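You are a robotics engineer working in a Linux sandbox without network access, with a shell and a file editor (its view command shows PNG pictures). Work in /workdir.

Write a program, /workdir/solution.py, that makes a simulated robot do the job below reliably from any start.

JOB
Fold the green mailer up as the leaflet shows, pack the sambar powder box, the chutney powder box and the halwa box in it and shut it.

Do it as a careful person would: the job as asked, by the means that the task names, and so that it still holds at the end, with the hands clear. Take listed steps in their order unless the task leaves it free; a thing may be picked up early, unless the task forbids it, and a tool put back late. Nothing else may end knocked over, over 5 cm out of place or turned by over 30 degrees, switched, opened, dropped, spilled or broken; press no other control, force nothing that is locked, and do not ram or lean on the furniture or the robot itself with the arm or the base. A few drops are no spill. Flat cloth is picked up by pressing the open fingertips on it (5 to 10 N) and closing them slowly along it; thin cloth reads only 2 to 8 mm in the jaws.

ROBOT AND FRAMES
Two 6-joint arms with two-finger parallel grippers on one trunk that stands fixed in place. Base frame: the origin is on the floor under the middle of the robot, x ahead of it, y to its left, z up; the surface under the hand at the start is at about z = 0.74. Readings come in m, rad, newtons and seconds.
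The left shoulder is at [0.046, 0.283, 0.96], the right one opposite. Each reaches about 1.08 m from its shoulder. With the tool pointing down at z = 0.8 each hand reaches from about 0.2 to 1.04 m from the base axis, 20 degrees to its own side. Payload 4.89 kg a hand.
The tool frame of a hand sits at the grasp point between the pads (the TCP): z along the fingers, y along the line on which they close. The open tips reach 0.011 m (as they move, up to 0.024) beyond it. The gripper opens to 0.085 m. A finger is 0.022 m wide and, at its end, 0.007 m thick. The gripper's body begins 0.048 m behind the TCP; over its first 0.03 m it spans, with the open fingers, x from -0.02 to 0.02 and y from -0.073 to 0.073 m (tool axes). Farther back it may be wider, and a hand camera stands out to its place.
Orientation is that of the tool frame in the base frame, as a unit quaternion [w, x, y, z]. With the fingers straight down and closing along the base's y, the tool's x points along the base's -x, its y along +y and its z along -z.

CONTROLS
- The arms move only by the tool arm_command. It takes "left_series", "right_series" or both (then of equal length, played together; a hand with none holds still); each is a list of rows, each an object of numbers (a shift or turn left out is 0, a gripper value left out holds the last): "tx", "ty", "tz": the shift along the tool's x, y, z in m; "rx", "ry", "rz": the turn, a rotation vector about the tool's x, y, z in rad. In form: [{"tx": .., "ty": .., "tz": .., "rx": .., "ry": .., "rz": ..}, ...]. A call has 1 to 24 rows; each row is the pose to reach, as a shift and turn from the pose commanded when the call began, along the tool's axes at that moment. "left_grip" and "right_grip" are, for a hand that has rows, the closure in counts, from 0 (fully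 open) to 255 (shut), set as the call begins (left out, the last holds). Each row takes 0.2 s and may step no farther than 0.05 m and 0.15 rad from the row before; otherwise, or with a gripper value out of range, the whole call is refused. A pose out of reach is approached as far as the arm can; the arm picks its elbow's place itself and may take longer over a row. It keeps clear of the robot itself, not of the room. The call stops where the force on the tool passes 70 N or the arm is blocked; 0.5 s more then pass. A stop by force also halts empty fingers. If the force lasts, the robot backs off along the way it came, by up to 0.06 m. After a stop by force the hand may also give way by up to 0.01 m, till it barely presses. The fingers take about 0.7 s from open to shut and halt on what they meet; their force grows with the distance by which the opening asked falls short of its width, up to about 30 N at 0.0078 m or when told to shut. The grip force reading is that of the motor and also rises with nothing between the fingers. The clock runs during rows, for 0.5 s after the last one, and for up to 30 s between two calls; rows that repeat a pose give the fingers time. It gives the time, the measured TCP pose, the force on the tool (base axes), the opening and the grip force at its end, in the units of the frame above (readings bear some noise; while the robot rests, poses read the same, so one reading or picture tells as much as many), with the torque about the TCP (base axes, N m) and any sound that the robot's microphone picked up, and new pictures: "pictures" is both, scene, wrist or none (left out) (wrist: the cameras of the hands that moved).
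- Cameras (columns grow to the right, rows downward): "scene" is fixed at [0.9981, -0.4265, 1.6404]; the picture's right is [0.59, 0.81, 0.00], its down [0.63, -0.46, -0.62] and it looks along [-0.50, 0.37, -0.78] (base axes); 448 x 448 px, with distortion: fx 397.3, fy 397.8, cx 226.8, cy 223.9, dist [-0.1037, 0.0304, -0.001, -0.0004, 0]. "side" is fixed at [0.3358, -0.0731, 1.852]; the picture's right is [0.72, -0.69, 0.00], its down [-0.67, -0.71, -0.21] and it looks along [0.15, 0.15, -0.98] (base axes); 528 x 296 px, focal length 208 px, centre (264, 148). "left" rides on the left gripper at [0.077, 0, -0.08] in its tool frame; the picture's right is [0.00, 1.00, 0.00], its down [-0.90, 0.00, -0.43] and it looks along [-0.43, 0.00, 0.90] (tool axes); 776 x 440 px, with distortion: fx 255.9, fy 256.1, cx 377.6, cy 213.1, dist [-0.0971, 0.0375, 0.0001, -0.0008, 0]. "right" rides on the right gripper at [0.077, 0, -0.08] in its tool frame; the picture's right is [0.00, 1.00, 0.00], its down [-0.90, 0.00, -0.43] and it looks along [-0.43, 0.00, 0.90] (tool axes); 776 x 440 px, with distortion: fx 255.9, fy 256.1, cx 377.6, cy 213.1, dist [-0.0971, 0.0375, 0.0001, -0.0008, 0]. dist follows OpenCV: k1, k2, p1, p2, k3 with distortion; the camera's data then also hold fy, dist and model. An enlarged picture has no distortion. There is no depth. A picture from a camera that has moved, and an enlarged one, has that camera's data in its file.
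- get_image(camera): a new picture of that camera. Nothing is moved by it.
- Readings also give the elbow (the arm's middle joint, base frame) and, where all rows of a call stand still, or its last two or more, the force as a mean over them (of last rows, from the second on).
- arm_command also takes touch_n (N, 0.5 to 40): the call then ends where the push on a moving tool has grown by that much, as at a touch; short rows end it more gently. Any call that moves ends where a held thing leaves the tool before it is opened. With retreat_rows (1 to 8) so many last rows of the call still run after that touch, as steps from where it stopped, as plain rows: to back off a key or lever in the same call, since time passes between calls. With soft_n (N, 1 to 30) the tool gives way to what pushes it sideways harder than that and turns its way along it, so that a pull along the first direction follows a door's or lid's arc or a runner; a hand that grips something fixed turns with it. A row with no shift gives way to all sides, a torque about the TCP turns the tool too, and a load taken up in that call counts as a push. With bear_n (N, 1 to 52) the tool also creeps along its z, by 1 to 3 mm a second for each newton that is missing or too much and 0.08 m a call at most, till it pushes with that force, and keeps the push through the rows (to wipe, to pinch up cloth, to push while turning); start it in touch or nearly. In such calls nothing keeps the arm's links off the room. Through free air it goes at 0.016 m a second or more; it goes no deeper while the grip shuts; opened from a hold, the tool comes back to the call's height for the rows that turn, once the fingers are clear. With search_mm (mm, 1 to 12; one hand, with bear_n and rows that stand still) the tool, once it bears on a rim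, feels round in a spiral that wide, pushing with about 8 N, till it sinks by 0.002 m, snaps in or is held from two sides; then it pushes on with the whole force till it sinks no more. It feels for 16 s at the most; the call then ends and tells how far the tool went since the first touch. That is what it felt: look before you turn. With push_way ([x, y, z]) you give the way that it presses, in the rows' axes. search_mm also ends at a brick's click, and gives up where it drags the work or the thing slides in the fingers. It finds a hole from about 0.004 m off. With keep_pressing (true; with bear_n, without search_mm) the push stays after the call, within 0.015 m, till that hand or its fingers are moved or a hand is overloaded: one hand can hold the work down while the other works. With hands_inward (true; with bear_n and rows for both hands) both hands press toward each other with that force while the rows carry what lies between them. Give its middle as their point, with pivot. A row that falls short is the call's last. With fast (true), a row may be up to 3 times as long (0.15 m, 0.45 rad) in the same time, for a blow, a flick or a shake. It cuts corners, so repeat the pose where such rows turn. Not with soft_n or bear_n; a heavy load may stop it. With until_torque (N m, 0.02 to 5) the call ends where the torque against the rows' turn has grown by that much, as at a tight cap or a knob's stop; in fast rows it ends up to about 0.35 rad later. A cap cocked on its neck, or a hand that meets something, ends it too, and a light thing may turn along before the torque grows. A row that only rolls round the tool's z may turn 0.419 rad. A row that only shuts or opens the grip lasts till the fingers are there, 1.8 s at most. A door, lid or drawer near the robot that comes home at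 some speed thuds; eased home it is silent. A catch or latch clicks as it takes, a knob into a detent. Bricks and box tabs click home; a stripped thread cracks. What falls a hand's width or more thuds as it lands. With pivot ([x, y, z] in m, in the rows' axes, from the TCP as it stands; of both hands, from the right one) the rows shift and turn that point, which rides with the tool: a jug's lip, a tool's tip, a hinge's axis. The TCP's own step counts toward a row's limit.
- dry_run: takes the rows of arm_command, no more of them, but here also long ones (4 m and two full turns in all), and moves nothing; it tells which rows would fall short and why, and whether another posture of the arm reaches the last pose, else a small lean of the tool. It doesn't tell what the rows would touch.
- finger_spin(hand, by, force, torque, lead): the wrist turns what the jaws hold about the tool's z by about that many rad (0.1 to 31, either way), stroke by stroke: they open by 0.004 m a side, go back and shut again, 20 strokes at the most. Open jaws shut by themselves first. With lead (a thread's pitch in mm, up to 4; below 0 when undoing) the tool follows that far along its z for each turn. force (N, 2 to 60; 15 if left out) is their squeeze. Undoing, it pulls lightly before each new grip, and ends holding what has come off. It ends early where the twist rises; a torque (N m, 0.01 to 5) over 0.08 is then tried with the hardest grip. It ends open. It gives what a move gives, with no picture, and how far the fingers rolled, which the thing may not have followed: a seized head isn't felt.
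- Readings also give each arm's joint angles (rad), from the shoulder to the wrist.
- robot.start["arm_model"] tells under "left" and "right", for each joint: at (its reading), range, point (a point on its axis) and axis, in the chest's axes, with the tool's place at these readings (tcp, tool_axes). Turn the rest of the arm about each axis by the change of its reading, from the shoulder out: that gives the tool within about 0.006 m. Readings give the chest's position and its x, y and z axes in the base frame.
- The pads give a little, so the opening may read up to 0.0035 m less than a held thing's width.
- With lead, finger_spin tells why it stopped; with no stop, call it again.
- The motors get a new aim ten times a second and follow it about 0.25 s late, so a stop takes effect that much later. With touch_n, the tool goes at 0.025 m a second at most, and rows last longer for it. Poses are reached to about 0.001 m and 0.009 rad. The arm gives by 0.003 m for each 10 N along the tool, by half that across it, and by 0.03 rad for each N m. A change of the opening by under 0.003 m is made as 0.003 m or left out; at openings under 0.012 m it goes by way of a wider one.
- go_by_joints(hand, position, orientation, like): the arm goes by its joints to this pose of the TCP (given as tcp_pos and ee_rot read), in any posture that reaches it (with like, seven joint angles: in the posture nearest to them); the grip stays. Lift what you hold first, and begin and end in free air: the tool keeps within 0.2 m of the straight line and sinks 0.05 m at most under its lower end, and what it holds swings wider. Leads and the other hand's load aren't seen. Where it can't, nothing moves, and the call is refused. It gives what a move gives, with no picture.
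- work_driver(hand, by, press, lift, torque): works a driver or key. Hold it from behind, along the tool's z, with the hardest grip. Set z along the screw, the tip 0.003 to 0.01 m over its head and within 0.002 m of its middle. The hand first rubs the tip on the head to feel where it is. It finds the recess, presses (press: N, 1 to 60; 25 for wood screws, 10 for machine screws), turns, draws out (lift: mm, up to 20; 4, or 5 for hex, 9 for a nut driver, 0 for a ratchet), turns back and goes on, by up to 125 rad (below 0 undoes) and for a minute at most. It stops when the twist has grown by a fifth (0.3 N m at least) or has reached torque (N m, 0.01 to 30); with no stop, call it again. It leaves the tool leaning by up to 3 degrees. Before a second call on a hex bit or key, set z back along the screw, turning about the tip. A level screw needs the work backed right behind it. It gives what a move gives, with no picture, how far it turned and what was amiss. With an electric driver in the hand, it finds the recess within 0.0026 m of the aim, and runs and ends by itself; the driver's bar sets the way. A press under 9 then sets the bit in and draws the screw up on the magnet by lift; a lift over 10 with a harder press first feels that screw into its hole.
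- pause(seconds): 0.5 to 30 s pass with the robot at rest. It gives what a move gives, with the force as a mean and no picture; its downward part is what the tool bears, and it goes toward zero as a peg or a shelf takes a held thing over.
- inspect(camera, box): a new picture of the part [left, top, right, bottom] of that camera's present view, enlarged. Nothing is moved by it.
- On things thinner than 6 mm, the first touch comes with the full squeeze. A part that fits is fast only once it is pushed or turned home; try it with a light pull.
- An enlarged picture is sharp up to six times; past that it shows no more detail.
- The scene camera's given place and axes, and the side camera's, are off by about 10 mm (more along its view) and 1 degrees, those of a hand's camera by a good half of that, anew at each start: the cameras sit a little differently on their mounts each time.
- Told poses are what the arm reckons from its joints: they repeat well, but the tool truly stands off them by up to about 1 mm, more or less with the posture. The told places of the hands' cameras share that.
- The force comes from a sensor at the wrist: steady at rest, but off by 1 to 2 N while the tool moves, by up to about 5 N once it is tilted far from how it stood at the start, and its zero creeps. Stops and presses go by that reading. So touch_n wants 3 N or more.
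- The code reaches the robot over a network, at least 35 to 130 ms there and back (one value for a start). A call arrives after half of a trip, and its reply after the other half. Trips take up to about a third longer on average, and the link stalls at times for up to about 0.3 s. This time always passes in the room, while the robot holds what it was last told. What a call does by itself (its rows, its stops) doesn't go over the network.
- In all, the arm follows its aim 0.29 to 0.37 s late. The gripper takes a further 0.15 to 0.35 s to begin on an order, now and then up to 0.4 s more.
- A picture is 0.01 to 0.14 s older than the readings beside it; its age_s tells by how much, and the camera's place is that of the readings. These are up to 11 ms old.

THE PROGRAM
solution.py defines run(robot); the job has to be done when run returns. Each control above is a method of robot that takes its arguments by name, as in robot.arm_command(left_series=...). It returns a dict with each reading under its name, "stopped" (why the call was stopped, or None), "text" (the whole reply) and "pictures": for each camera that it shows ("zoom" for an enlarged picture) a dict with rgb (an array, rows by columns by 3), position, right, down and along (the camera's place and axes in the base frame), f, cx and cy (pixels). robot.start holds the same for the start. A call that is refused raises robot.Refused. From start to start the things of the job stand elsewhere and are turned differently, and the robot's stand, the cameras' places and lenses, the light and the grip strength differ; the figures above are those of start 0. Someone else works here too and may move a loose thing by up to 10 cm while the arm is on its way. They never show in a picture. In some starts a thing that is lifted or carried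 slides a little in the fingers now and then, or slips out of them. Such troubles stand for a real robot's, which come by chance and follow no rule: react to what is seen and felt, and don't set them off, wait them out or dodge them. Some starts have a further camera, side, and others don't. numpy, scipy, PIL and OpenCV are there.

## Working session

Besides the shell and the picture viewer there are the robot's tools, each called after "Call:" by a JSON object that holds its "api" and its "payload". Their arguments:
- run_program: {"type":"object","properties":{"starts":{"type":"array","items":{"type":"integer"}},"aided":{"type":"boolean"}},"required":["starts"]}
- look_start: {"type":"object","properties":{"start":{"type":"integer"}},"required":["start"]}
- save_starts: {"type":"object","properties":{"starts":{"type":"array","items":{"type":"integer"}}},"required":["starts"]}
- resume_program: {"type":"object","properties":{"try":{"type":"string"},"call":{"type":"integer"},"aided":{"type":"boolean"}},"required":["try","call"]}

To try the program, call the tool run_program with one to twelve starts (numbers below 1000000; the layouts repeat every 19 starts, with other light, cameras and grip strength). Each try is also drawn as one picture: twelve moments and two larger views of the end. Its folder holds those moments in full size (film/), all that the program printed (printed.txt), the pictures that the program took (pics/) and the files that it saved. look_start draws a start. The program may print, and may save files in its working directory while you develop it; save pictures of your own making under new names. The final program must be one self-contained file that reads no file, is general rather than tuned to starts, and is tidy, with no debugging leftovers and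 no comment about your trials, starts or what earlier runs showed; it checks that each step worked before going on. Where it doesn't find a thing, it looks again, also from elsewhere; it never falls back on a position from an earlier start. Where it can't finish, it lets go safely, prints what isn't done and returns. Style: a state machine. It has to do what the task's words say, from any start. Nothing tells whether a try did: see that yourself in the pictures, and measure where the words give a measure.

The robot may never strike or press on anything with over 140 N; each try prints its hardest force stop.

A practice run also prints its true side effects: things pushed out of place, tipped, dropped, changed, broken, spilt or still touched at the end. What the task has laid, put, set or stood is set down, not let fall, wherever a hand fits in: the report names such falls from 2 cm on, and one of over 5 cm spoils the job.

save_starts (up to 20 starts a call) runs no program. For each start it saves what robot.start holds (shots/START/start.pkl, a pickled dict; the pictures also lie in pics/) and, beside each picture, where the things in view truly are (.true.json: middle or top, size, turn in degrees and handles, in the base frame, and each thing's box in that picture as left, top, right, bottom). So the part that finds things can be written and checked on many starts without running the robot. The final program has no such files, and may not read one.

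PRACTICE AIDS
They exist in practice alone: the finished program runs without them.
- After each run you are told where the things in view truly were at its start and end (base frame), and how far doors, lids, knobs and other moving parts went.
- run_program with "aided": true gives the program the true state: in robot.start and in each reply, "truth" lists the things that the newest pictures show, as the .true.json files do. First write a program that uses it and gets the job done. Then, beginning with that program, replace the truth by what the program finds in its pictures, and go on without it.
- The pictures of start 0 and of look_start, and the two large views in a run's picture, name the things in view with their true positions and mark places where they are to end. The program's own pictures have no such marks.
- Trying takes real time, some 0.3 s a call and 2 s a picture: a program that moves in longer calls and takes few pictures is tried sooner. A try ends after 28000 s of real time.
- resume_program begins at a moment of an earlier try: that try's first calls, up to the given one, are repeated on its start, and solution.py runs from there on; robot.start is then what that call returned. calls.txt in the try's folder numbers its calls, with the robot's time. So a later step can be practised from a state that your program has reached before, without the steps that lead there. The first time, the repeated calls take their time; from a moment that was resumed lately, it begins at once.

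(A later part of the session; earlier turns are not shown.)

```bash
cd /workdir && cat src/50_folding.py
```

```text
# ---------------------------------------------------------------- folding

DWELL = 6.0                             # s for which a fold is kept, so that it takes its set
ROLL_TILT = 12.0                        # degrees by which the hand that rolls a side wall leans to the front
ROLL_GAP = 40.0                         # mm between the fingers that wipe a side wall down
SLIDE_LEAN = 22.0                       # degrees by which the hands that slide the blank lean outwards, so as not to dig in
TAKEN_ALONG = 0.75                      # share of the pressing fingertips' turn that the flat blank follows
BLANK_ENDS = np.array([[(205, 0, 0), (-205, 0, 0)], [(0, 266, 0), (0, -88, 0)],
                       [(120, 190, 0), (-130, -88, 0)], [(-120, 190, 0), (130, -88, 0)]])


class Folding(Hands):
    """The moves that make the tray."""

    def slide_blank(self, goal):
        """Press on two far ends of the flat blank, and take it one stroke towards a goal."""
        missing = wrap(goal.yaw - self.frame.yaw) / TAKEN_ALONG
        swing = missing / max(1, np.ceil(abs(missing) / 56.0))
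        start, end = self.frame.to_base(MIDDLE), goal.to_base(MIDDLE)
        turning = min(end[0], self.table.turning_x()) if abs(swing) > 12 else end[0]
        corner = (turning, start[1]) if turning < start[0] else (start[0], end[1])
        stops = [Frame(*start[:2], -swing / 2), Frame(*corner, -swing / 2), Frame(turning, end[1], -swing / 2),
                 Frame(turning, end[1], swing / 2)] + [Frame(*end[:2], swing / 2)] * int(swing == missing)
        pairs = stops[0].from_base(self.frame.to_base(BLANK_ENDS))
        ends = max(pairs, key=lambda pair: abs(unit(pair[0] - pair[1])[1]))
        spots = dict(zip(HANDS, sorted(ends, key=lambda spot: -spot[1])))
        axes = {hand: attitude(-150 * side, SLIDE_LEAN, 30 * side) for hand, side in SIDES.items()}
        tips = {hand: leading_corner(axes[hand], -UP) for hand in HANDS}

        def pressing(hand, frame, z):
            return frame.pose(spots[hand] + z * UP, axes[hand], tips[hand])

        self.follow_all({hand: self.over(hand, pressing(hand, stops[0], 23), 120.0)
                         + [pressing(hand, stops[0], z) for z in (12, 8, 6, 4, 2, 0, -1)] for hand in HANDS}, 0.0)
        levels = {hand: self.where(hand, tips[hand])[2] for hand in HANDS}
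        self.note(f"levels {levels['left']:.1f} {levels['right']:.1f}")
        if not all(0.0 < level < 2 * CARD for level in levels.values()):
            raise Trouble("the fingertips are not on the blank")
        self.arms.loaded = dict.fromkeys(HANDS, True)
        frames = stops[:1] * 2 + [frame for one, two in zip(stops, stops[1:]) for frame in one.way_to(two)]
        ways = {hand: [pressing(hand, frame, levels[hand] - 1.8) for frame in frames] for hand in HANDS}
        self.arms.move(ways, step=0.006, touch_n=30.0)
        self.note(f"stroke {(self.arms.reading['stopped'] or '')[:40]}")
        reached = frames[np.argmin([np.linalg.norm(place - self.arms.pose("left")[0]) for place, _ in ways["left"]])]
        yaw = self.frame.yaw + TAKEN_ALONG * (reached.yaw - stops[0].yaw)
        self.frame = Frame(reached.x, reached.y, yaw).moved(*-MIDDLE[:2])
        self.note("slid")
        self.let_go(*HANDS)

    def prise(self, hand, edge, inward, radius, force, last=60.0):
        """Bend a short flat flap up by its cut edge, on the friction of the fingertips."""
        edge, inward = np.array([*edge, 0.0]), np.array([*inward, 0.0])
        axes = attitude(np.degrees(np.arctan2(-inward[1], -inward[0])))
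        corner = leading_corner(axes, inward)

        def at(point):
            return self.pose(point, axes, corner)

        outside = edge - 8 * inward
        self.follow(hand, self.over(hand, at(outside + 15 * UP), 90.0)
                    + [at(outside + z * UP) for z in (8, 5, 3.5, 2, 0.5, -1, -2.5, -4)], 0.0)
        self.arms.loaded[hand] = True
        level = self.where(hand, corner)[2]
        beyond_table = level < -2.5
        edge[2] = outside[2] = 0.8 if beyond_table else level + 0.4
        self.follow(hand, [at(outside)] * 2 + [at(edge + inward * force / STIFFNESS)], step=0.006)
        found = (self.where(hand, corner) - edge) @ inward
        felt = self.push(hand) @ inward
        lead = (2 * force - felt) / STIFFNESS - found
        self.note(f"edge found {found:.1f} felt {felt:.1f} lead {lead:.1f} level {edge[2]:.1f}")
        edge += found * inward

        def raised(angle):
            return edge + radius * ((1 - cos(angle)) * inward + sin(angle) * UP)

        self.follow(hand, [at(raised(a) + lead * (cos(0.8 * a) * inward - sin(0.8 * a) * UP))
                           for a in span(0, last, 5)])
        self.note("prised")
        self.follow(hand, [at(raised(last - 10) - 6 * inward), at(outside + 45 * UP)])
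        self.arms.loaded[hand] = False

    def swing(self, hand, wall, x, end, shape):
        """Bring a fingertip under the raised end of a wall and push the wall upright."""
        way = -1 if wall == "front" else 1
        poses = []
        for angle in span(self.angles[wall], 100, 5):
            axes = attitude(90 * way, np.interp(angle, (0, 50), (10, 18)), 90 * way)
            edge = self.spot(end[0], x, end[1], **shape(angle))
            overlap = min(np.interp(angle, (30, 100), (25, 18)), edge[2] - 4.0)
            poses.append(self.pose(edge + overlap * axes[:, 2], axes, tip(0, -PAD_HALF_WIDTH)))
        outside = (poses[0][0] + self.frame.axes @ (0, 0.012 * way, 0), poses[0][1])
        above = [(outside[0] + z * UP, outside[1]) for z in (0.018, 0.008, 0.003, 0.0)]
        way_in = self.over(hand, above[0], self.spot(end[0], x, end[1])[2] + 50.0)
        self.expect({wall: 86.0})
        self.follow(hand, way_in + above[1:] + poses, 0.0)
        self.note("swung")

    def overbend(self, hand, wall, x, end, last):
        """Lay an upright wall far over and keep it there, so that it springs back to upright."""
        way = -1 if wall == "front" else 1

        def behind(angle):
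            axes = attitude(90 * way, np.interp(angle, (60, 100, 140), (35, 18, 10)), 90 * way)
            point = self.spot(end[0], x, end[1], **{wall: angle})
            return self.pose(point - (0, way, 0), axes, tip(0, -PAD_HALF_WIDTH))

        self.follow(hand, [behind(angle) for angle in span(102, last, 7)])
        self.arms.loaded[hand] = True
        self.arms.rest(DWELL)
        self.note("overbent")
        place, axes = behind(70)
        self.follow(hand, [behind(angle) for angle in span(last - 10, 70, 14)]
                    + [(place + self.frame.axes @ (0, 0.025 * way, 0.02), axes)])
        self.arms.loaded[hand] = False
        self.angles.update({f"{side} {wall} ear": -10.0 for side in SIDES})

    def raise_front(self):
        self.hold("right", (20, 25, CARD), attitude(90, 22, 90), OPEN, 38.0)
        if self.angle("front") < 12:
            self.expect({"front": 26.0})
            self.prise("left", (-26, -LID_Y), (0, 1), HEIGHT, 15.0)
            self.confirm("left")
        if self.angle("front") >= 12:
            self.swing("left", "front", -26.0, ("front", -LID_Y), lambda angle: {"front": angle})
            self.overbend("left", "front", -26.0, ("front", 7 - LID_Y), 149.0)
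        self.let_go(*HANDS)

    def raise_tuck(self):
        self.hold("left", (-15, 150, CARD), attitude(-90, 18, -90), OPEN, 38.0)
        self.expect({"tuck": 24.0})
        self.prise("right", (20, END_Y), (0, -1), END_Y - TUCK_Y, 14.0, 55.0)
        self.let_go(*HANDS)

    def raise_back(self):
        self.hold("left", (-158, -15, CARD), attitude(180, 30, 180), 40.0, 30.0)
        back, lid = (self.angles.setdefault(name, 0.0) for name in ("back", "lid"))
        self.swing("right", "back", -30.0, ("tuck", END_Y),
                   lambda angle: {"back": angle, "lid": min(lid + angle - back, max(lid, 10.0))})
        corner = self.spot("lid", -30, TUCK_Y, back=100, lid=8) + (0, 2, 0)
        self.follow("right", [self.pose(corner, attitude(90, 18, 90), tip(0, -PAD_HALF_WIDTH))])
        self.angles["lid"] = 0.0
        self.overbend("right", "back", -30.0, ("lid", LID_Y + 9), 152.0)
        self.angles["lid"] = 6.0
        self.follow("right", [self.pose((230, 130, 110), attitude(0, 20, 0))])
        self.let_go("left")

    def sideways(self, hand, lean, bearing=0.0):
        """Tool axes for a hand that reaches in from its own side, the camera to the front."""
        side = SIDES[hand]
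        return turn("z", side * bearing) @ attitude(-90, lean, 90 - 90 * side)

    def fold_ear(self, hand, wall):
        side, way = SIDES[hand], (-1 if wall == "front" else 1)
        name = f"{hand} {wall} ear"
        radius = 42 if wall == "back" else 35
        axes = self.sideways(hand, 54, -8 if wall == "back" else 0)

        def behind(angle):
            point, panel = on_panel({**self.angles, name: angle}, name, side * (EAR_X + radius), way * (HALF_WIDTH + 17))
            corner = leading_corner(axes, panel[:, 2])
            point[2] = 11.0 + (axes @ (corner - leading_corner(axes, -UP)))[2]
            return self.pose(point + np.interp(angle, (110, 150), (0, 2)) * panel[:, 2], axes, corner)

        def drawn_back(pose, by):
            return pose[0] - by * pose[1][:, 2], pose[1]

        poses = [behind(angle) for angle in span(min(self.angle(name), -10.0) - 22, 152, 10)]
        self.expect({name: 89.0})
        self.follow(hand, self.over(hand, drawn_back(poses[0], 0.07), 110.0) + poses, 0.0)
        self.arms.rest(DWELL)
        self.follow(hand, [behind(angle) for angle in span(135, 80, 18)] + [drawn_back(behind(80), 0.09)])

    def square_back(self, hand):
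        """Push the back wall up against the stop that its ear makes."""
        side = SIDES[hand]
        axes = self.sideways(hand, 54, 28)
        corner = leading_corner(axes, np.array([0.0, -1.0, 0.0]))

        def behind(y, x=88.0):
            return self.pose((side * x, HALF_WIDTH + y, 48), axes, corner)

        self.follow(hand, [behind(0, 210), behind(35, 170), behind(22), behind(8), behind(-3)])
        self.arms.rest(DWELL)
        self.follow(hand, [behind(25), behind(35, 170), behind(0, 220)])
        self.angles["back"] = 85.0

    def raise_flap(self, hand, grip):
        """Tip the tray, put a finger under the side flap and stand the flap up."""
        side, holder = SIDES[hand], other(hand)
        edge = np.array([-side * HALF_LENGTH, 0.0, 0.0])
        inward = np.array([-side, 0.0, 0.0])

        def tipped(angle):
            tilt = turn("y", -side * angle)
            return self.pose(edge + tilt @ (grip[0] - edge), tilt @ grip[1])

        def under(angle, gap=0.0):
            axes = (turn("x", np.interp(angle, (35, 85), (5, ROLL_TILT)))
                    @ attitude(-90, np.interp(angle, (25, 80), (35, 0)), 90 - 90 * side))
            bends = {f"{hand} outer": angle, f"{hand} top": 3, f"{hand} inner": 3}
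            end = on_panel(bends, f"{hand} inner", side * END_X, 0.0)[0]
            back = tip(gap, 0, np.sign(inward @ axes[:, 1]) * (gap / 2 + PAD_THICKNESS))
            return self.pose(end + 18 * axes[:, 2], axes, back)

        first = under(17)
        outside = (first[0] - self.frame.axes @ inward * 0.025, first[1])
        self.follow(hand, self.over(hand, outside, 120.0), 0.0)
        resting = self.push(holder)
        self.follow(holder, [tipped(angle) for angle in (3, 6, 9)])
        self.expect({f"{hand} outer": 30.0})
        self.follow(hand, [first, under(20)])
        self.arms.loaded[hand] = True
        self.follow_all({holder: [tipped(angle) for angle in (7, 5, 3, 1.5, 0)],
                         hand: [under(angle) for angle in (22, 24, 26, 28, 30)]})
        self.note(f"level again {resting[2] - self.push(holder)[2]:.1f}")
        if not self.has_card(holder) or resting[2] - self.push(holder)[2] > 6.0:
            raise Trouble("the front wall has slid in the fingers")
        self.follow(hand, [under(angle) for angle in span(36, 72, 9)])
        self.follow(hand, [under(angle, ROLL_GAP) for angle in (76, 80, 85, 90)], ROLL_GAP)
        self.note("upright")
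        if self.sees_card(hand, grid(side * span(TOP_X, END_X - 15, 5), span(-30, 30, 10), [CARD])):
            raise Trouble(f"the {hand} flap has not come up")

    def astride(self, hand, gap, z, y=0.0, tilt=ROLL_TILT, lean=0.0, outside=2.0):
        """The pose with the fingers to both sides of a side wall, the outer pad at its outer face."""
        side = SIDES[hand]
        axes = turn("x", tilt) @ attitude(-90, lean, 90 - 90 * side)
        outer_pad = tip(gap, PAD_HALF_WIDTH, np.sign(side * axes[0, 1]) * gap / 2)
        return self.pose((side * (HALF_LENGTH + outside), y, z), axes, outer_pad)

    def wipe_flap(self, hand):
        """Wipe the upright flap's upper half in and down."""
        side, axes = SIDES[hand], turn("x", ROLL_TILT) @ attitude(-90)
        back = tip(ROLL_GAP, PAD_HALF_WIDTH, np.sign(-side * axes[0, 1]) * (ROLL_GAP / 2 + PAD_THICKNESS))

        def on_wall(bend):
            bends = {f"{hand} outer": 90, f"{hand} top": 0.62 * bend, f"{hand} inner": 0.38 * bend}
            return self.pose(on_panel(bends, f"{hand} inner", side * (INNER_X + ROLL_GAP - 2), 0.0)[0], axes, back)

        self.expect({f"{hand} outer": 55.0, f"{hand} top": 50.0, f"{hand} inner": 40.0})
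        self.follow(hand, [on_wall(bend) for bend in span(12, 82, 14)]
                    + [self.astride(hand, ROLL_GAP, z) for z in (66, 54, 42, 30)])
        self.note("wiped")

    def regain_flap(self, hand):
        """Push a flap that is curled already upright from the side, and wipe its upper half down."""
        poses = [self.astride(hand, ROLL_GAP, 46, lean=45, outside=outside) for outside in span(110, 2, 12)]
        self.follow(hand, self.over(hand, poses[0], 150.0), ROLL_GAP)
        self.arms.loaded[hand] = True
        self.expect({f"{hand} outer": 55.0, f"{hand} top": 50.0, f"{hand} inner": 40.0})
        self.follow(hand, poses[1:] + [self.astride(hand, ROLL_GAP, z, lean=lean) for z, lean in ((46, 22), (42, 0), (30, 0))])
        self.note("regained")

    def latch_flap(self, hand):
        """Close the fingers on the wiped flap, and press its tabs home with the palm."""
        def astride(gap, *heights):
            return [self.astride(hand, gap, z) for z in heights]

        def low(gap, *heights):
            return [self.astride(hand, gap, z, y=12.0, tilt=38.0) for z in heights]

        def press(*squeezes):
            clicks = self.arms.clicks
            self.follow(hand, low(10, 15, 15, 15, 11, 7, 4), squeezes[0])
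            for squeeze in squeezes:
                if self.arms.gap(hand) < 12.0 and self.arms.clicks < clicks + 2:
                    self.shift(hand, -UP * np.clip(44.0 + self.push(hand)[2], -5.0, 35.0) / STIFFNESS, gap=squeeze, step=0.003)
                    self.arms.rest()
                    self.note(f"pressed, gap {self.arms.gap(hand):.1f} z {self.where(hand, tip(9, 11))[2]:.1f} squeeze {squeeze}")
            self.follow(hand, low(12, 12, 20), 15.0)

        self.follow(hand, astride(29, 28, 28), 29.0)
        heard = self.arms.clicks
        try:
            for squeeze in (8.3, 9.3, 7.3) * 2:
                self.follow(hand, astride(19, 28, 29, 30), 19.0)
                self.follow(hand, astride(11, *span(32, 42, 2)), 3.0)
                self.follow(hand, astride(12, 40, 38) + low(12, 34, 22, 15), 12.5)
                press(squeeze, 3.0, 9.3)
                if self.arms.clicks >= heard + 2:
                    press(9.3)
                    break
                self.follow(hand, low(12, 38))
        finally:
            if self.arms.clicks > heard:
                self.lock_side(hand)
        self.arms.loaded[hand] = False
        self.follow(hand, low(14, 50, 90), 26.0)
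        self.note("rolled")
        if self.arms.clicks == heard:
            raise Trouble(f"the {hand} wall's tabs did not click home")

    def lock_side(self, hand):
        """Note the creases that a latched side wall fixes."""
        home = {"outer": 89.5, "top": 86.0, "inner": 94.0, "front ear": 89.5, "back ear": 89.5}
        self.angles.update({f"{hand} {part}": angle for part, angle in home.items()})
        self.locked.update(f"{hand} {part}" for part in home)
        self.unsure = {name: former for name, former in self.unsure.items() if name not in self.locked}
        if f"{other(hand)} inner" in self.locked:
            self.angles.update(front=89.5, back=89.5)
            self.locked.update(("front", "back"))
```

```bash
cd /workdir && cat src/40_hands.py src/80_job.py
```

```text
# ---------------------------------------------------------------- looking and holding

STIFFNESS = 2.3                         # N for each mm that a hand is held off its aim
CAMERA_PLACE = np.array([0.077, 0.0, -0.08])    # in the tool's frame
SURE, SEEN = 0.75, 0.45                 # shares of the model's edges that are found in the pictures
# bearing, elevation and distance of the hand cameras; the low ones show a gap under the lid
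HIGH_STANDS = ((130.0, 50.0, 0.43), (105.0, 58.0, 0.45), (145.0, 60.0, 0.4))
LOW_STANDS = ((108.0, 26.0, 0.36), (95.0, 32.0, 0.38), (120.0, 40.0, 0.4))


def other(hand):
    return "left" if hand == "right" else "right"


def looking_at(target, bearing, elevation, distance):
    """The hand's pose that has its camera look at a point (base frame), clear of the fingers."""
    axes = attitude(bearing, 78.0 - elevation, bearing)
    away = np.array([cos(elevation) * cos(bearing), cos(elevation) * sin(bearing), sin(elevation)])
    return target + distance * away - axes @ CAMERA_PLACE, axes


class Hands:
    """What is known of the scene, and the moves that all steps share, told in the mailer's frame."""

    def __init__(self, arms):
        self.arms = arms
        self.mounts = {hand: np.zeros(6) for hand in HANDS}
        self.frame = None
        self.holder = None
        self.angles = {}
        self.unsure = {}
        self.locked = set()
        self.boxes = {}
        self.astray = set()
        self.table = None

    def pose(self, point, axes, tool_point=None):
        return self.frame.pose(point, axes, tool_point)

    def where(self, hand, tool_point):
        place, axes = self.arms.pose(hand)
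        return self.frame.from_base(place + axes @ tool_point / 1000.0)

    def push(self, hand):
        """The force with which a hand pushes."""
        return -self.frame.axes.T @ self.arms.force(hand)

    def spot(self, name, x, y, **angles):
        return on_panel({**self.angles, **angles}, name, x, y)[0]

    def angle(self, name):
        return self.angles.get(name, 0.0)

    def slope(self):
        """The angle through which the lid has come from lying flat."""
        return self.angle("back") + self.angle("lid")

    def shift(self, hand, vector, **options):
        return self.arms.shift(hand, self.frame.axes @ vector / 1000.0, **options)

    def follow(self, hand, poses, gap=None, **options):
        self.follow_all({hand: poses}, gap, **options)

    def follow_all(self, ways, gap=None, **options):
        stopped = self.arms.move(ways, gap, **options)
        if stopped:
            raise Trouble(f"a move was stopped ({stopped})")

    def over(self, hand, pose, height):
        """The way to a pose that goes up, across at a height (mm) and down."""
        (here, axes), level = self.arms.aim[hand], TABLE_Z + height / 1000.0
        way = [(np.r_[here[:2], level], axes)] if here[2] < level else []
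        return way + ([(np.r_[pose[0][:2], level], pose[1])] if pose[0][2] < level else []) + [pose]

    def reach(self, hand, pose, gap=None, height=130.0):
        self.follow(hand, self.over(hand, pose, height), gap)

    def views(self, *hands):
        self.arms.rest()
        return [View(self.arms.picture(hand), self.mounts[hand]) for hand in hands]

    def views_from(self, poses, height=200.0):
        self.follow_all({hand: self.over(hand, pose, height) for hand, pose in poses.items()}, 0.0)
        return self.views(*poses)

    def sees_card(self, hand, points):
        """Whether a hand's camera shows the mailer's green at most of these points."""
        return np.mean(greenness(self.views(hand)[0].colours(self.frame.to_base(points))) > GREEN) > 0.5

    def station(self, hand, stand=HIGH_STANDS[0]):
        """Where a hand stands to look at the mailer."""
        bearing, elevation, distance = stand
        return looking_at(self.frame.to_base((0, 40, 30)), -SIDES[hand] * bearing, elevation, distance)

    def expect(self, angles):
        """Note the angles at which some creases are about to stand; the next look tests them."""
        self.unsure.update({name: self.angle(name) for name in angles})
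        self.angles.update(angles)

    def measure(self, views):
        """Fit the mailer to some pictures; tells whether it fits."""
        free = [name for name in self.angles if name not in self.locked]
        fits = []
        for lost in (False, True):
            shape = Shape(self.frame, self.angles)
            shape, share = fit_shape(views, search_place(views, shape) if lost else shape, free)
            doubtful = [name for name in PANELS if name in (free if lost else self.unsure)]
            for name in doubtful:
                shape = search_angle(views, shape, name, self.unsure.get(name, 0.0), 40.0 if lost else 10.0)
            fits.append(fit_shape(views, shape, free) if doubtful else (shape, share))
            if fits[0][1] > SURE:
                break
        shape, share = fits[-1] if fits[-1][1] > fits[0][1] + 0.08 else fits[0]
        if share > SEEN:
            self.frame, self.angles, self.unsure = shape.frame, shape.angles, {}
        return share > SEEN

    def look(self, *hands):
        """Measure the mailer from the hands' stations, and from other places if need be."""
        for stand in LOW_STANDS if self.slope() > 160 else HIGH_STANDS:
            if self.measure(self.views_from({hand: self.station(hand, stand) for hand in hands})):
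                return
        raise Trouble("the mailer does not look as it should")

    def confirm(self, hand):
        """Have the free hand see that the held mailer is where it is taken to be."""
        frame, angles, unsure = self.frame, self.angles, self.unsure
        self.look(hand)
        if not self.frame.is_near(frame, 9.0, 4.0):
            raise Trouble("the mailer has been moved")
        self.frame, self.angles = frame, {**angles, **{name: self.angles[name] for name in unsure}}

    def touch_down(self, hand, depth):
        if not self.shift(hand, -depth * UP, touch_n=4.0):
            raise Trouble(f"the {hand} hand felt nothing under it")

    def hold(self, hand, point, axes, gap, force, height=130.0):
        """Pin the mailer to the table with the fingertips, and have the other hand see that it lies still."""
        above = [self.pose(np.add(point, z * UP), axes, leading_corner(axes, -UP, gap)) for z in (20, 9, 5)]
        self.follow(hand, self.over(hand, above[0], height) + above[1:], gap)
        self.touch_down(hand, 12.0)
        self.holder, self.arms.loaded[hand] = hand, True
        along = self.frame.axes.T @ self.arms.aim[hand][1][:, 2]
        self.shift(hand, unit(along - 0.7 * UP) * force / 2.5)
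        missing = -force * UP - self.push(hand)
        if np.linalg.norm(missing) > 0.15 * force:
            self.shift(hand, missing / 3.0)
        self.confirm(other(hand))

    def unload(self, hand):
        """The pose at which a pressing hand stands, to go to before it is lifted."""
        self.arms.loaded[hand] = False
        place, axes = self.arms.pose(hand)
        return place + 0.002 * UP, axes

    def let_go(self, *hands, height=110.0):
        poses = {hand: self.unload(hand) for hand in hands}
        self.follow_all({hand: [(place, axes), (place + height / 1000.0 * UP, axes)] for hand, (place, axes) in poses.items()})

    def has_card(self, hand):
        return 1.2 < self.arms.gap(hand) < 5.0

    def pinch(self, hand, goal=None):
        """Take the front wall between the fingers, and slide the mailer to a goal; gives the grip."""
        side = SIDES[hand]
        point, axes = np.array([55.0 * side, -HALF_WIDTH, 32.0]), attitude(90 - 90 * side)
        self.reach(hand, self.pose(self.spot("front", 55.0 * side, -LID_Y + 8) * (1, 1, 0) + 32 * UP, axes), 44.0)
        self.follow(hand, [self.pose(point, axes)], 0.0)
        self.arms.rest()
        self.holder, self.arms.loaded[hand] = hand, True
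        self.note(f"pinched {self.arms.gap(hand):.1f}")
        if not self.has_card(hand):
            raise Trouble("the front wall is not between the fingers")
        self.angles["front"] = 90.0
        if goal and not self.frame.is_near(goal, 10.0, 2.0):
            self.follow(hand, [frame.pose(point, axes) for frame in self.frame.way_to(goal)])
            self.frame = goal
        return point, axes

    def unpinch(self, hand):
        self.arms.grip(hand, 30.0)
        self.arms.loaded[hand] = False
        self.shift(hand, 90 * UP)

    def draw_back(self):
        """Open the hands that are near the table a little, and draw them out along their fingers, the holding one last."""
        for hand in sorted(HANDS, key=lambda hand: hand == self.holder):
            place, axes = self.unload(hand)
            if place[2] < TABLE_Z + 0.26:
                with suppress(Trouble):
                    self.arms.go(hand, [(place, axes)], self.arms.gap(hand) + 14.0)
                with suppress(Trouble):
                    self.arms.go(hand, [(place - 0.05 * axes[:, 2], axes), (place - 0.09 * axes[:, 2] + 0.03 * UP, axes)])

    def note(self, text):
        pass
# ---------------------------------------------------------------- the job

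# state: (what it does, how often it may be entered)
STATES = {
    "survey": ("finding the mailer and the boxes", 3),
    "clear": ("setting the boxes aside", 12),
    "align": ("turning the blank to face the robot", 20),
    "front": ("folding the front wall", 7),
    "back": ("folding the back wall", 10),
    "ears": ("folding the ears", 9),
    "sides": ("rolling the side walls", 8),
    "pack": ("packing the boxes", 18),
    "wings": ("folding the lid's wings", 8),
    "shut": ("shutting the lid", 10),
}
SURVEY_STANDS = (((0.40, 0.30), 180.0, 78.0), ((0.60, 0.06), 90.0, 55.0), ((0.68, 0.22), 180.0, 52.0))


class Job(Closing):
    """The state machine. After each move the mailer is measured; a state then acts again or names the next."""

    def __init__(self, arms):
        super().__init__(arms)
        self.tries = Counter()
        self.pressed_home = False

    def run(self, state="survey"):
        order, moved = list(STATES), False
        while self.tries[state] < STATES[state][1]:
            self.tries[state] += 1
            try:
                if moved and self.table:
                    self.look(*HANDS)
                moved = not getattr(self, state)()
            except (Trouble, self.arms.robot.Refused) as trouble:
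                print(f"While {STATES[state][0]}: {trouble}")
                self.recover()
                moved = True
            if not moved and state == order[-1]:
                print("The mailer is folded, packed and shut.")
                return
            if not moved:
                state = order[order.index(state) + 1]
        print("Not done:", ", ".join(STATES[name][0] for name in order[order.index(state):]))

    def recover(self):
        """Put down what is carried, and get both hands clear of the work."""
        self.note("recover")
        try:
            for hand in filter(self.holds_box, list(self.arms.carrying)):
                self.put_back(hand)
        except Trouble as trouble:
            print(f"While putting a box back: {trouble}")
        self.astray.update(name for name, _ in self.arms.carrying.values())
        self.arms.carrying.clear()
        self.draw_back()

    def survey(self):
        """Calibrate the hand cameras on the blank, and map the table."""
        views, nearer = [], 0.04 * (self.tries["survey"] - 1)
        for (x, y), bearing, elevation in SURVEY_STANDS:
            views += self.views_from({hand: looking_at(np.array([x + nearer, -side * y, TABLE_Z]), -side * bearing, elevation, 0.46)
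                                      for hand, side in SIDES.items()}, 300.0)
        blank, share = fit_shape(views, search_blank(views), mounts=list(self.mounts.values()))
        if share < 0.8:
            return False
        self.frame = blank.frame
        self.boxes = search_boxes(views, BOXES)
        for name in BOXES.keys() - self.boxes.keys():
            self.find_box(name)
        self.table = Table(views, self.frame, self.boxes.values())
        self.note(f"surveyed {share:.2f} near {self.table.near:.3f} far {self.table.far[88:152].min():.3f} turning {self.table.turning_x():.3f}")
        return True

    def clear(self):
        for name in sorted(self.astray):
            self.find_box(name)
        crowding = [name for name, box in self.boxes.items() if abs(box.y) < WORKING_HALF_WIDTH]
        if crowding:
            self.set_aside(max(crowding, key=lambda name: abs(self.boxes[name].y)))
        return not crowding

    def align(self):
        goal = self.table.place(0.52, 0.16, 0.315)
        if self.frame.is_near(goal, 16.0, 5.0):
            return True
        self.slide_blank(goal)
        return False

    def front(self):
        if self.angle("front") > 76:
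            return True
        self.raise_front()
        return False

    def back(self):
        goal = self.table.place(0.47, 0.085, 0.345)
        if self.angle("back") > 76:
            return True
        if not self.frame.is_near(goal, 12.0, 4.0):
            self.pinch("left", goal)
            self.unpinch("left")
        elif self.angle("tuck") < 12:
            self.raise_tuck()
        else:
            self.raise_back()
        return False

    def take_hold(self, hand):
        """Have the other hand hold the mailer at the working place; gives its grip."""
        grip = self.pinch(other(hand), self.table.place(0.47, 0.085, 0.25))
        self.confirm(hand)
        return grip

    def ears(self):
        for hand in ("right", "left"):
            walls = [wall for wall in ("back", "front") if self.angle(f"{hand} {wall} ear") < 78]
            if walls:
                self.take_hold(hand)
                for wall in walls:
                    self.fold_ear(hand, wall)
                self.unpinch(other(hand))
                return False
        return True

    def sides(self):
        if not self.ears():
            return False
        for hand in ("right", "left"):
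            if f"{hand} inner" not in self.locked:
                grip = self.take_hold(hand)
                if self.angle("back") < 86:
                    self.square_back(hand)
                    self.note("squared")
                if self.angle(f"{hand} top") + self.angle(f"{hand} inner") > 35:
                    self.regain_flap(hand)
                else:
                    self.raise_flap(hand, grip)
                    self.wipe_flap(hand)
                self.latch_flap(hand)
                self.unpinch(other(hand))
                return False
        return True

    def pack(self):
        self.see_tray()
        for name in sorted(self.astray):
            self.find_box(name)
        inside = self.in_tray()
        places, missing = sorted(inside.values()), [name for name in BOXES if name not in inside]
        if not missing:
            farthest = max(places, key=abs)
            if abs(farthest) < 63 or self.tries["gather"] == 4:
                return True
            self.tries["gather"] += 1
            self.gather("right", np.sign(farthest))
        elif len(places) == 1 and abs(places[0]) < 33:
            self.spread("right", places[0] - np.copysign(44.0, places[0]))
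        elif len(places) == 2 and 66 < np.ptp(places) < 104 + 2 * max(abs(np.mean(places)) - 7, 0):
            self.spread("right", np.mean(places))
        else:
            self.fetch(missing[0], 0.0 if len(places) == 2 else np.copysign(38.0, -sum(places, 1.0)))
        return False

    def wings(self):
        for hand in ("right", "left"):
            if self.angle(f"{hand} wing") < 89:
                self.take_hold(hand)
                self.fold_wing(hand, 157.0 + 3.0 * self.tries[f"{hand} wing"])
                self.tries[f"{hand} wing"] += 1
                self.unpinch(other(hand))
                return False
        return True

    def shut(self):
        if self.slope() > 174 and self.pressed_home:
            self.follow_all({hand: [self.station(hand)] for hand in HANDS})
            return True
        if self.slope() > 160:
            self.pressed_home = self.press_lid("left", min(16.0 + 8.0 * self.tries["press"], 40.0))
            self.tries["press"] += 1
        elif self.angle("tuck") < 48:
            self.bend_tuck("left")
        elif self.slope() > 120:
            self.back_up("right")
            self.lower_lid("left")
            self.shift("right", np.array([15.0, 25.0, 60.0]))
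        else:
            self.follow("right", [self.station("right", (100.0, 40.0, 0.45))])
            self.lower_lid("left")
        return False


def run(robot):
    Job(Arms(robot)).run()
```

```bash
cd /workdir && cat src/10_geometry.py src/20_arms.py; cat dev/harness.py dev/mk.sh dev/t5.py dev/peek.py
```

```text
# ---------------------------------------------------------------- geometry

HANDS = ("left", "right")
DOWN = np.diag([-1.0, 1.0, -1.0])       # fingers down, camera towards the robot
UP = np.array([0.0, 0.0, 1.0])
TABLE_Z = 0.74
OPEN = 85.0                             # mm between the pads
PAD_HALF_WIDTH = 11.0
PAD_THICKNESS = 7.5


def sin(degrees):
    return np.sin(np.radians(degrees))


def cos(degrees):
    return np.cos(np.radians(degrees))


def wrap(degrees, middle=0.0):
    return (degrees - middle + 180.0) % 360.0 - 180.0 + middle


def unit(vector):
    vector = np.asarray(vector, float)
    return vector / np.linalg.norm(vector, axis=-1, keepdims=True)


def span(first, last, step):
    return np.linspace(first, last, max(2, int(np.ceil(abs(last - first) / step)) + 1))


def turn(axis, degrees):
    """Rotation matrix about 'x', 'y', 'z' or a unit vector."""
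    if isinstance(axis, str):
        axis = np.eye(3)["xyz".index(axis)]
    return cv2.Rodrigues(np.radians(degrees) * np.asarray(axis, float))[0]


def attitude(camera=-90.0, lean=0.0, towards=0.0):
    """Tool axes: the camera stands at one bearing, the hand leans towards another."""
    return turn((-sin(towards), cos(towards), 0.0), lean) @ turn("z", camera + 180.0) @ DOWN


def tip_reach(gap):
    """How far the fingertips stand beyond the TCP at this opening, in mm."""
    return np.sqrt(57.5 ** 2 - (gap / 2 - 5.7) ** 2) - 33.2


def tip(gap=0.0, x=0.0, y=0.0):
    """A point of the tool, level with the fingertips, in mm."""
    return np.array([x, y, tip_reach(gap)])


def leading_corner(axes, direction, gap=0.0):
    """The point of the fingertips that goes first along a direction."""
    local = np.clip(4 * axes.T @ direction, -1, 1)
    return tip(gap, PAD_HALF_WIDTH * local[0], (gap / 2 + PAD_THICKNESS) * local[1])


class Frame:
    """A place on the table; points in it are in mm above the table top."""

    def __init__(self, x, y, yaw):
        self.x, self.y, self.yaw = float(x), float(y), float(yaw)
        self.origin = np.array([x, y, TABLE_Z])
        self.axes = turn("z", yaw)

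    def to_base(self, points):
        return self.origin + np.asarray(points, float) @ self.axes.T / 1000.0

    def from_base(self, points):
        return (np.asarray(points, float) - self.origin) @ self.axes * 1000.0

    def moved(self, x, y, yaw=0.0):
        """This frame shifted along its own axes and turned."""
        return Frame(*self.to_base((x, y, 0.0))[:2], self.yaw + yaw)

    def is_near(self, goal, mm, degrees):
        return np.linalg.norm(self.from_base(goal.origin)) < mm and abs(wrap(goal.yaw - self.yaw)) < degrees

    def way_to(self, goal):
        """Frames that lead to another one in small steps."""
        shift, swing = self.from_base(goal.origin)[:2], wrap(goal.yaw - self.yaw)
        shares = span(0.0, 1.0, 1 / max(abs(swing) / 4, np.linalg.norm(shift) / 15, 1))[1:]
        return [self.moved(*shift * share, swing * share) for share in shares]

    def pose(self, point, axes, tool_point=None):
        """The TCP pose that puts a point of the tool (default: the shut tips) at a point."""
        tool_point = tip() if tool_point is None else tool_point
        return self.to_base(np.asarray(point, float) - axes @ tool_point), self.axes @ axes


# ---------------------------------------------------------------- the mailer and the boxes

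CARD = 3.0
HALF_LENGTH, HALF_WIDTH, HEIGHT = 108.3, 60.4, 63.0
EAR_X, WING_X = 104.8, 97.0
LID_Y, TUCK_Y, END_Y = 123.4, 241.0, 297.5
TOP_X, INNER_X, END_X = 171.4, 178.1, 237.5
SIDES = {"left": -1, "right": 1}
MIDDLE = np.array([0.0, 50.0, 0.0])     # middle of the flat blank
BLANK_RADIUS = 260.0

BOXES = {"sambar": (90.0, 52.0), "chutney": (75.0, 50.0), "halwa": (85.0, 50.0)}
BOX_HEIGHT = 20.0


def mirrored(half):
    return half + [(-x, y) for x, y in reversed(half)]


def make_panels():
    """name: (parent, point on the crease, axis of folding, outline), as the blank lies flat."""
    notch = [(10.5 * cos(a), -LID_Y + 10.5 * sin(a)) for a in (75, 50, 25, 0)]
    corner = [(72 + 20 * cos(a), END_Y - 20 + 20 * sin(a)) for a in (0, 22, 45, 68, 90)]
    ear = [(EAR_X, 63), (156, 63), (159.5, 68), (159.5, 105), (135, 118.5), (EAR_X, 121)]
    wing = [(WING_X, 126), (105, 127.5), (115, 132), (123, 137.5), (135, 151), (144, 164),
            (150, 176), (150, 215), (WING_X, 234)]
    panels = {
        "base": (None, None, None,
                 mirrored([(HALF_LENGTH, -HALF_WIDTH), (HALF_LENGTH, HALF_WIDTH)])),
        "front": ("base", (0, -HALF_WIDTH), (-1, 0),
                  mirrored(notch + [(EAR_X, -LID_Y), (EAR_X, -HALF_WIDTH)])),
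        "back": ("base", (0, HALF_WIDTH), (1, 0), mirrored([(EAR_X, HALF_WIDTH), (EAR_X, LID_Y)])),
        "lid": ("back", (0, LID_Y), (1, 0), mirrored([(WING_X, LID_Y), (WING_X, TUCK_Y)])),
        "tuck": ("lid", (0, TUCK_Y), (1, 0), mirrored([(92, TUCK_Y)] + corner)),
    }
    for side, s in SIDES.items():
        def add(name, parent, x, outline):
            panels[f"{side} {name}"] = (parent, (s * x, 0), (0, -s), [(s * u, v) for u, v in outline])

        def strip(x0, y0, x1, y1):
            return [(x0, -y0), (x1, -y1), (x1, y1), (x0, y0)]

        add("front ear", "front", EAR_X, [(u, -v) for u, v in ear])
        add("back ear", "back", EAR_X, ear)
        add("wing", "lid", WING_X, wing)
        add("outer", "base", HALF_LENGTH, strip(HALF_LENGTH, 61.7, TOP_X, 61.7))
        add("top", f"{side} outer", TOP_X, strip(TOP_X, 57.4, INNER_X, 57.4))
        add("inner", f"{side} top", INNER_X, strip(INNER_X, 57.4, END_X, 54.5))
    return panels


PANELS = make_panels()


def place_panels(angles):
    """name: (rotation, shift) that carries each panel from flat to the given crease angles."""
    placed = {"base": (np.eye(3), np.zeros(3))}
    for name, (parent, point, axis, _) in PANELS.items():
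        if parent:
            outer_turn, outer_shift = placed[parent]
            point = np.array([*point, CARD / 2])
            own = turn((*axis, 0.0), angles.get(name, 0.0))
            placed[name] = (outer_turn @ own, outer_turn @ (point - own @ point) + outer_shift)
    return placed


def on_panel(angles, name, x, y, z=0.0):
    """Where a point of the flat blank (z = 0: its outer face) lies, and the panel's axes."""
    axes, shift = place_panels(angles)[name]
    return axes @ (x, y, z) + shift, axes
# ---------------------------------------------------------------- the arms

ROLL_MIDDLE = {"left": -30.0, "right": 30.0}     # middle of each wrist's travel, degrees
FREE_FORCE = 2.5                                 # N; under it a hand counts as touching nothing


def split_attitude(hand, axes):
    """(lean vector, roll about the upright) of a tool, in radians."""
    pivot = np.cross((0.0, 0.0, -1.0), axes[:, 2])
    size = np.linalg.norm(pivot)
    lean = pivot * np.arctan2(size, -axes[2, 2]) / max(size, 1e-12)
    flat = Rotation.from_rotvec(-lean).as_matrix() @ axes @ DOWN
    roll = wrap(np.degrees(np.arctan2(flat[1, 0], flat[0, 0])), ROLL_MIDDLE[hand])
    return np.array([lean[0], lean[1], np.radians(roll)])


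def arm_span(hand, pose):
    """The distance from shoulder to wrist that a pose takes; the elbow folds no closer than 0.15 m."""
    place, axes = pose
    wrist = place - 0.242 * axes[:, 2] - (0.06, -0.42 * SIDES[hand], 0.96)
    bearing = np.arctan2(wrist[1], wrist[0]) - SIDES[hand] * np.arcsin(min(0.134 / np.hypot(*wrist[:2]), 1.0))
    across = np.array([-np.sin(bearing), np.cos(bearing), 0.0])
    return np.linalg.norm(wrist - (wrist @ across) * across - 0.1 * unit(np.cross(axes[:, 2], across)))


def join_attitude(parts):
    lean = Rotation.from_rotvec([parts[0], parts[1], 0.0]).as_matrix()
    return lean @ turn("z", np.degrees(parts[2])) @ DOWN


class Arms:
    """Both arms: poses go in, rows go out, and the pose last commanded is kept."""

    def __init__(self, robot):
        self.robot = robot
        self.reading = robot.start
        self.aim = {hand: self.pose(hand) for hand in HANDS}
        self.loaded = dict.fromkeys(HANDS, False)
        self.carrying = {}
        self.clicks = 0

    def pose(self, hand):
        w, x, y, z = self.reading[f"{hand}_ee_rot"]
        return np.array(self.reading[f"{hand}_tcp_pos"]), Rotation.from_quat([x, y, z, w]).as_matrix()

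    def force(self, hand):
        return np.array(self.reading[f"{hand}_contact_force"])

    def gap(self, hand):
        return self.reading[f"{hand}_finger_gap"] * 1000.0

    def take(self, reading):
        self.reading = reading
        self.clicks += sum(line.count("click") for line in reading["text"].splitlines() if line.startswith("heard"))

    def picture(self, camera):
        return self.robot.get_image(camera=camera)["pictures"][camera]

    def rest(self, seconds=0.5):
        self.take(self.robot.pause(seconds=seconds))

    def plan(self, ways, step):
        """The ways through the poses, cut into steps that one row may take; the hands keep in step."""
        plans, last = {hand: [] for hand in ways}, dict(self.aim)
        for index in range(max(map(len, ways.values()))):
            legs, count = {}, 1
            for hand, poses in ways.items():
                (p0, r0), (p1, r1) = last[hand], poses[min(index, len(poses) - 1)]
                a0, a1 = split_attitude(hand, r0), split_attitude(hand, r1)
                swing = np.hypot(np.linalg.norm((a1 - a0)[:2]), a1[2] - a0[2])
                count = max(count, int(np.ceil(max(np.linalg.norm(p1 - p0) / step, swing / 0.12))))
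                legs[hand], last[hand] = (p0, p1, a0, a1), (p1, r1)
            for hand, (p0, p1, a0, a1) in legs.items():
                plans[hand] += [(p0 + (p1 - p0) * share, join_attitude(a0 + (a1 - a0) * share))
                                for share in np.arange(1, count + 1) / count]
        return plans

    def move(self, ways, gap=None, step=0.045, **options):
        """Take each hand through its poses; gives the reason of a stop, or None."""
        for hand in ways:
            if np.linalg.norm(self.force(hand)) < FREE_FORCE and not self.loaded[hand]:
                self.aim[hand] = self.pose(hand)
        plans = self.plan(ways, step)
        length = len(plans[hand])
        for first in range(0, length, 24):
            part = {hand: rows[first:first + 24] for hand, rows in plans.items()}
            call = dict(options)
            for hand, rows in part.items():
                call[f"{hand}_series"] = [self.row(hand, pose) for pose in rows]
                if gap is not None and first == 0:
                    call[f"{hand}_grip"] = grip_counts(gap)
            self.take(self.robot.arm_command(**call))
            stopped = self.reading["stopped"]
            self.aim.update({hand: rows[-1] for hand, rows in part.items()})
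            if stopped:
                self.aim = {hand: self.pose(hand) for hand in HANDS}
            if stopped and "left the tool" in stopped and not self.carrying:
                rest = {hand: self.remaining(hand, rows, first) for hand, rows in plans.items()}
                return self.move(rest, None, step, **options)
            if stopped:
                return stopped
            if any(map(self.falls_short, ways)):
                self.aim = {hand: self.pose(hand) for hand in HANDS}
                raise Trouble("a pose is out of reach")
        return None

    def falls_short(self, hand):
        return np.linalg.norm(self.pose(hand)[0] - self.aim[hand][0]) > 0.015 + np.linalg.norm(self.force(hand)) / 1200

    def remaining(self, hand, rows, first):
        """The rows that lie beyond the one at which the hand stands."""
        place, axes = self.aim[hand]
        away = [np.linalg.norm(p - place) + 0.05 * np.linalg.norm(r - axes) for p, r in rows[first:first + 24]]
        return rows[min(first + int(np.argmin(away)) + 1, len(rows) - 1):]

    def row(self, hand, pose):
        place, axes = self.aim[hand]
        numbers = np.r_[axes.T @ (pose[0] - place), Rotation.from_matrix(axes.T @ pose[1]).as_rotvec()]
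        return dict(zip(("tx", "ty", "tz", "rx", "ry", "rz"), map(float, numbers)))

    def go(self, hand, poses, gap=None, **options):
        return self.move({hand: poses}, gap, **options)

    def shift(self, hand, vector, **options):
        place, axes = self.aim[hand]
        return self.go(hand, [(place + vector, axes)], **options)

    def grip(self, hand, gap):
        self.go(hand, [self.aim[hand]], gap)


def grip_counts(gap):
    return int(np.clip(round(255 * (1 - gap / OPEN)), 0, 255))
import glob, pickle, time, json, os
for _f in sorted(glob.glob('/workdir/src/*.py')): exec(compile(open(_f).read(),_f,'exec'))
np.set_printoptions(precision=1,suppress=True,linewidth=220)
TN={'front wall':'front','back wall':'back','lid':'lid','tuck flap':'tuck'}
TC={'front':(0,-91.8),'back':(0,92),'lid':(0,182.3),'tuck':(0,269.1)}
for _s,_k in SIDES.items():
    for a,b,c in (('front ear','front ear',(132,-90.8)),('back ear','back ear',(132,90.7)),('lid wing','wing',(120.5,183.3)),('outer wall','outer',(140,0)),('wall top','top',(174.9,0)),('inner wall','inner',(209.2,0))):
        TN[f'{_s} {a}']=f'{_s} {b}'; TC[f'{_s} {b}']=(_k*c[0],c[1])
def short(n): return ''.join(w[0] for w in n.split()).upper() if ' ' in n else n
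class Spy:
    """counts calls, keeps the truth"""
    def __init__(s,robot,n0=0):
        s.r=robot; s.last={}; s.fresh={}; s.start=robot.start; s.Refused=robot.Refused; s.n=n0; s.T={}; s.ALL={}; s.ang={}; s.take(robot.start); s.t0=time.time(); s.quiet=True; s.terse=n0>=110
    def take(s,r):
        s.last={**s.last,**r}
        if r.get('truth'):
            s.T={t['name']:t for t in r['truth']}
            s.ALL.update(s.T)
            s.fresh={TN[t['name'][13:]]:t['now'] for t in r['truth'] if 'now' in t}
            s.ang.update(s.fresh)
    def __getattr__(s,k):
        f=getattr(s.r,k)
        def g(**kw):
            r=f(**kw); s.n+=1; s.take(r)
            if r.get('stopped') and 'touch_n' not in kw and not ('left the tool' in r['stopped'] and s.quiet): print('  !! call',s.n,r['stopped'][:260])
            for h in HANDS:
                q=r.get(h+'_joint angles')
                if q and h+'_series' in kw and (abs(q[6])>2.95 or q[3]<0.25 or q[3]>2.75 or q[4]<-1.05 or q[4]>4.65 or abs(q[5]-1.57)>1.3): print('  jj call',s.n,h,q)
            for l in r.get('text','').split('\n'):
                if 'short' in l or 'sound' in l or 'click' in l or 'thud' in l or 'heard' in l: print('  ~~ call',s.n,l[:200])
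            return r
        return g
    def frame(s):
        m=s.T['green mailer']; A=[(0,0)]; B=[m['centre'][:2]]
        for n,t in s.T.items():
            if 'now' not in t: continue
            k=TN[n[13:]]; ch=[]; c=k
            while c!='base': ch.append(c); c=PANELS[c][0]
            if all(c in s.fresh for c in ch):
                A.append(on_panel(s.fresh,k,*TC[k],1.5)[0][:2]/1000); B.append(t['centre'][:2])
        A=np.array(A);B=np.array(B)
        if len(A)<3: return Frame(*m['centre'][:2],m['yaw'])
        a=A-A.mean(0);b=B-B.mean(0)
        th=np.degrees(np.arctan2((a[:,0]*b[:,1]-a[:,1]*b[:,0]).sum(),(a*b).sum()))
        return Frame(*(B.mean(0)-turn('z',th)[:2,:2]@A.mean(0)),th)
    def log(s,tag='',fr=None,keys=None):
        if not s.T or 'green mailer' not in s.T: print(f'[{s.n}]',tag); return
        f=s.frame(); fr=fr or f; r=s.last
        F=' '.join(f"{h[0].upper()}{fr.axes.T@np.array(r[h+'_contact_force'])}" for h in HANDS if h+'_contact_force' in r)
        an=' '.join(f'{short(k)}={v:.0f}' for k,v in sorted(s.fresh.items()) if abs(v)>=1.6 and not (k.split()[-1] in ('outer','top','inner') and keys is None and s.terse) and not ('ear' in k and (86<v<92 or -11<v<0)) and (keys is None or any(q in k for q in keys)))
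        m=s.T['green mailer']
        print(f'[{s.n}] {tag} | {F} | d{fr.from_base(f.origin)[:2]} {wrap(f.yaw-fr.yaw):.1f} t{m["tilt"]} | {an}')
def dev(robot,n0=0,state=None,cheat=False):
    R=Spy(robot,n0); R.terse=False
    if 'left_tcp_pos' not in R.start: R.start=R.pause(seconds=0.5)
    class Dev(Job):
        def note(s,t):
            R.terse=len(s.locked)>=10
            if s.frame is None: print(t)
            else: R.log(t,s.frame)
        def views(s,*hands):
            s.arms.rest(); out=[]; fresh={}; T={}
            for h in hands:
                p=s.arms.picture(h); v=View(p,s.mounts[h]); v.hand=h; v.n=R.n; v.pic=p; out.append(v)
                fresh.update(getattr(R,'fresh',{})); T.update(R.T)
            R.fresh=fresh; R.T=T
            if len(hands)==1 and s.frame and len(s.locked)>=10: pickle.dump(dict(pics=[(v.hand,v.pic) for v in out],mounts=s.mounts,T=R.T,frame=vars(s.frame)),open(f'box{R.n:03d}.pkl','wb'))
            return out
        def dump(s,views,**k):
            pickle.dump(dict(pics=[(v.hand,v.pic) for v in views],mounts=s.mounts,T=R.T,ang=dict(R.ang),**k),open(f'look{R.n:03d}.pkl','wb'))
        def measure(s,views):
            before=(vars(s.frame),dict(s.angles),set(s.locked)); unsure=dict(s.unsure); ok=super().measure(views)
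            tf=R.frame() if 'green mailer' in R.T else None
            s.dump(views,before=before,unsure=unsure,tf=tf and vars(tf))
            o=' '.join(f"{short(k)}={v:.0f}"+(f"({R.fresh[k]:.0f})" if k in getattr(R,'fresh',{}) and abs(v-R.fresh[k])>1.5 else '' if k in getattr(R,'fresh',{}) else '?') for k,v in s.angles.items() if k not in s.locked)
            e=f'err{s.frame.from_base(tf.origin)[:2]} {wrap(tf.yaw-s.frame.yaw):.1f}' if tf else ''
            print(f"[{R.n}] look{len(views)} {'' if ok else 'FAILED'} q{LAST[0]:.2f} {s.frame.x:.3f} {s.frame.y:.3f} {s.frame.yaw:.0f} {e} {o}")
            if cheat and tf: s.frame=tf; s.angles.update({k:v for k,v in R.fresh.items() if k in s.angles}); ok=True
            return ok
        def save(s,name):
            pickle.dump(dict(frame=s.frame and vars(s.frame),angles=s.angles,locked=s.locked,boxes={k:vars(b) for k,b in s.boxes.items()},table=s.table and vars(s.table),mounts=s.mounts,unsure=s.unsure,astray=s.astray,state=name),open(f'state{R.n:03d}.pkl','wb'))
        def load(s,path):
            d=pickle.load(open(path,'rb')); F=lambda v:Frame(v['x'],v['y'],v['yaw'])
            s.frame=F(d['frame']); s.angles=d['angles']; s.locked=d['locked']; s.boxes={k:F(b) for k,b in d['boxes'].items()}; s.mounts=d['mounts']; s.unsure=d['unsure'] if isinstance(d.get('unsure'),dict) else dict.fromkeys(d.get('unsure',()),0.); s.astray=d.get('astray',set())
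            s.table=Table.__new__(Table); vars(s.table).update(d['table']); return d['state']
        def see_tray(s):
            r=super().see_tray(); s.truth_boxes(); return r
        def truth_boxes(s):
            print('   ',*[f"{n} {s.frame.from_base(t['centre'])} {wrap(2*(t['yaw']+90-s.frame.yaw))/2:.0f} t{t.get('tilt')}" for n in BOXES for k,t in R.ALL.items() if k.startswith(n)])
        def pic(s,box=(100,120,370,390),cam='scene'): R.inspect(camera=cam,box=list(box))
    def wrapstate(name):
        def f(s):
            print(f'== {name} at call {R.n}, {R.last.get("time",0):.0f} s'); s.save(name)
            if name in getattr(s,'stop',()): raise SystemExit
            return getattr(Job,name)(s)
        setattr(Dev,name,f)
    for n in STATES: wrapstate(n)
    class DevArms(Arms):
        def move(s,ways,*a,**k):
            r=super().move(ways,*a,**k)
            for h in ways:
                p,ax=s.pose(h); e=np.linalg.norm(p-s.aim[h][0])*1000; f=np.linalg.norm(s.force(h)); er=np.degrees(Rotation.from_matrix(ax.T@s.aim[h][1]).magnitude())
                if e>3+f/1.5 or er>2+f/8: print(f'  SHORT call {R.n} {h} {e:.0f} mm {er:.0f} deg',R.last[h+'_joint angles'])
            return r
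    j=Dev(DevArms(R))
    if state: j.first=j.load(glob.glob(f'/workdir/runs/{state}*/state{n0:03d}.pkl')[0])
    return R,j
LAST=[0]
_fit=fit_shape
def fit_shape(*a,**k):
    r=_fit(*a,**k); LAST[0]=r[1]; return r
def guarded(f):
    def run(robot):
        import sys,traceback; out=sys.stdout; sys.stdout=open('log.txt','w',buffering=1)
        try: f(robot)
        except SystemExit: print('EXIT')
        except Trouble as e:
            import traceback; print('TROUBLE',e,[f'{x.name}:{x.lineno}' for x in traceback.extract_tb(e.__traceback__)][2:])
        except Exception: print(traceback.format_exc()[-700:])
        sys.stdout.close(); sys.stdout=out
    return run
#!/bin/bash
cat > /workdir/solution.py <<EOT
exec(open('/workdir/dev/harness.py').read())
$(cat /workdir/dev/$1.py)
EOT
@guarded
def run(robot):
    modes=open('/workdir/dev/mode').read().split()
    R,j=dev(robot,183,'059_start103')
    j.stop=('pack',)
    note=j.note
    def n(t):
        note(t)
        if modes and t.startswith(modes[0]): modes.pop(0); raise Trouble('injected')
    j.note=n
    j.run(j.first)
@guarded
def run(robot):
    print(robot.start['text'][:1500]); print(robot.start['stopped'])
    R=Spy(robot,0); R.terse=False; r=R.pause(seconds=1.0)
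    R.get_image(camera='scene'); R.get_image(camera='right'); R.log('peek')
    R.get_image(camera='left'); R.log('peek')
    for h in HANDS: print(h,r[h+'_tcp_pos'],r[h+'_contact_force'],r[h+'_finger_gap'],r[h+'_grip_force'])
```

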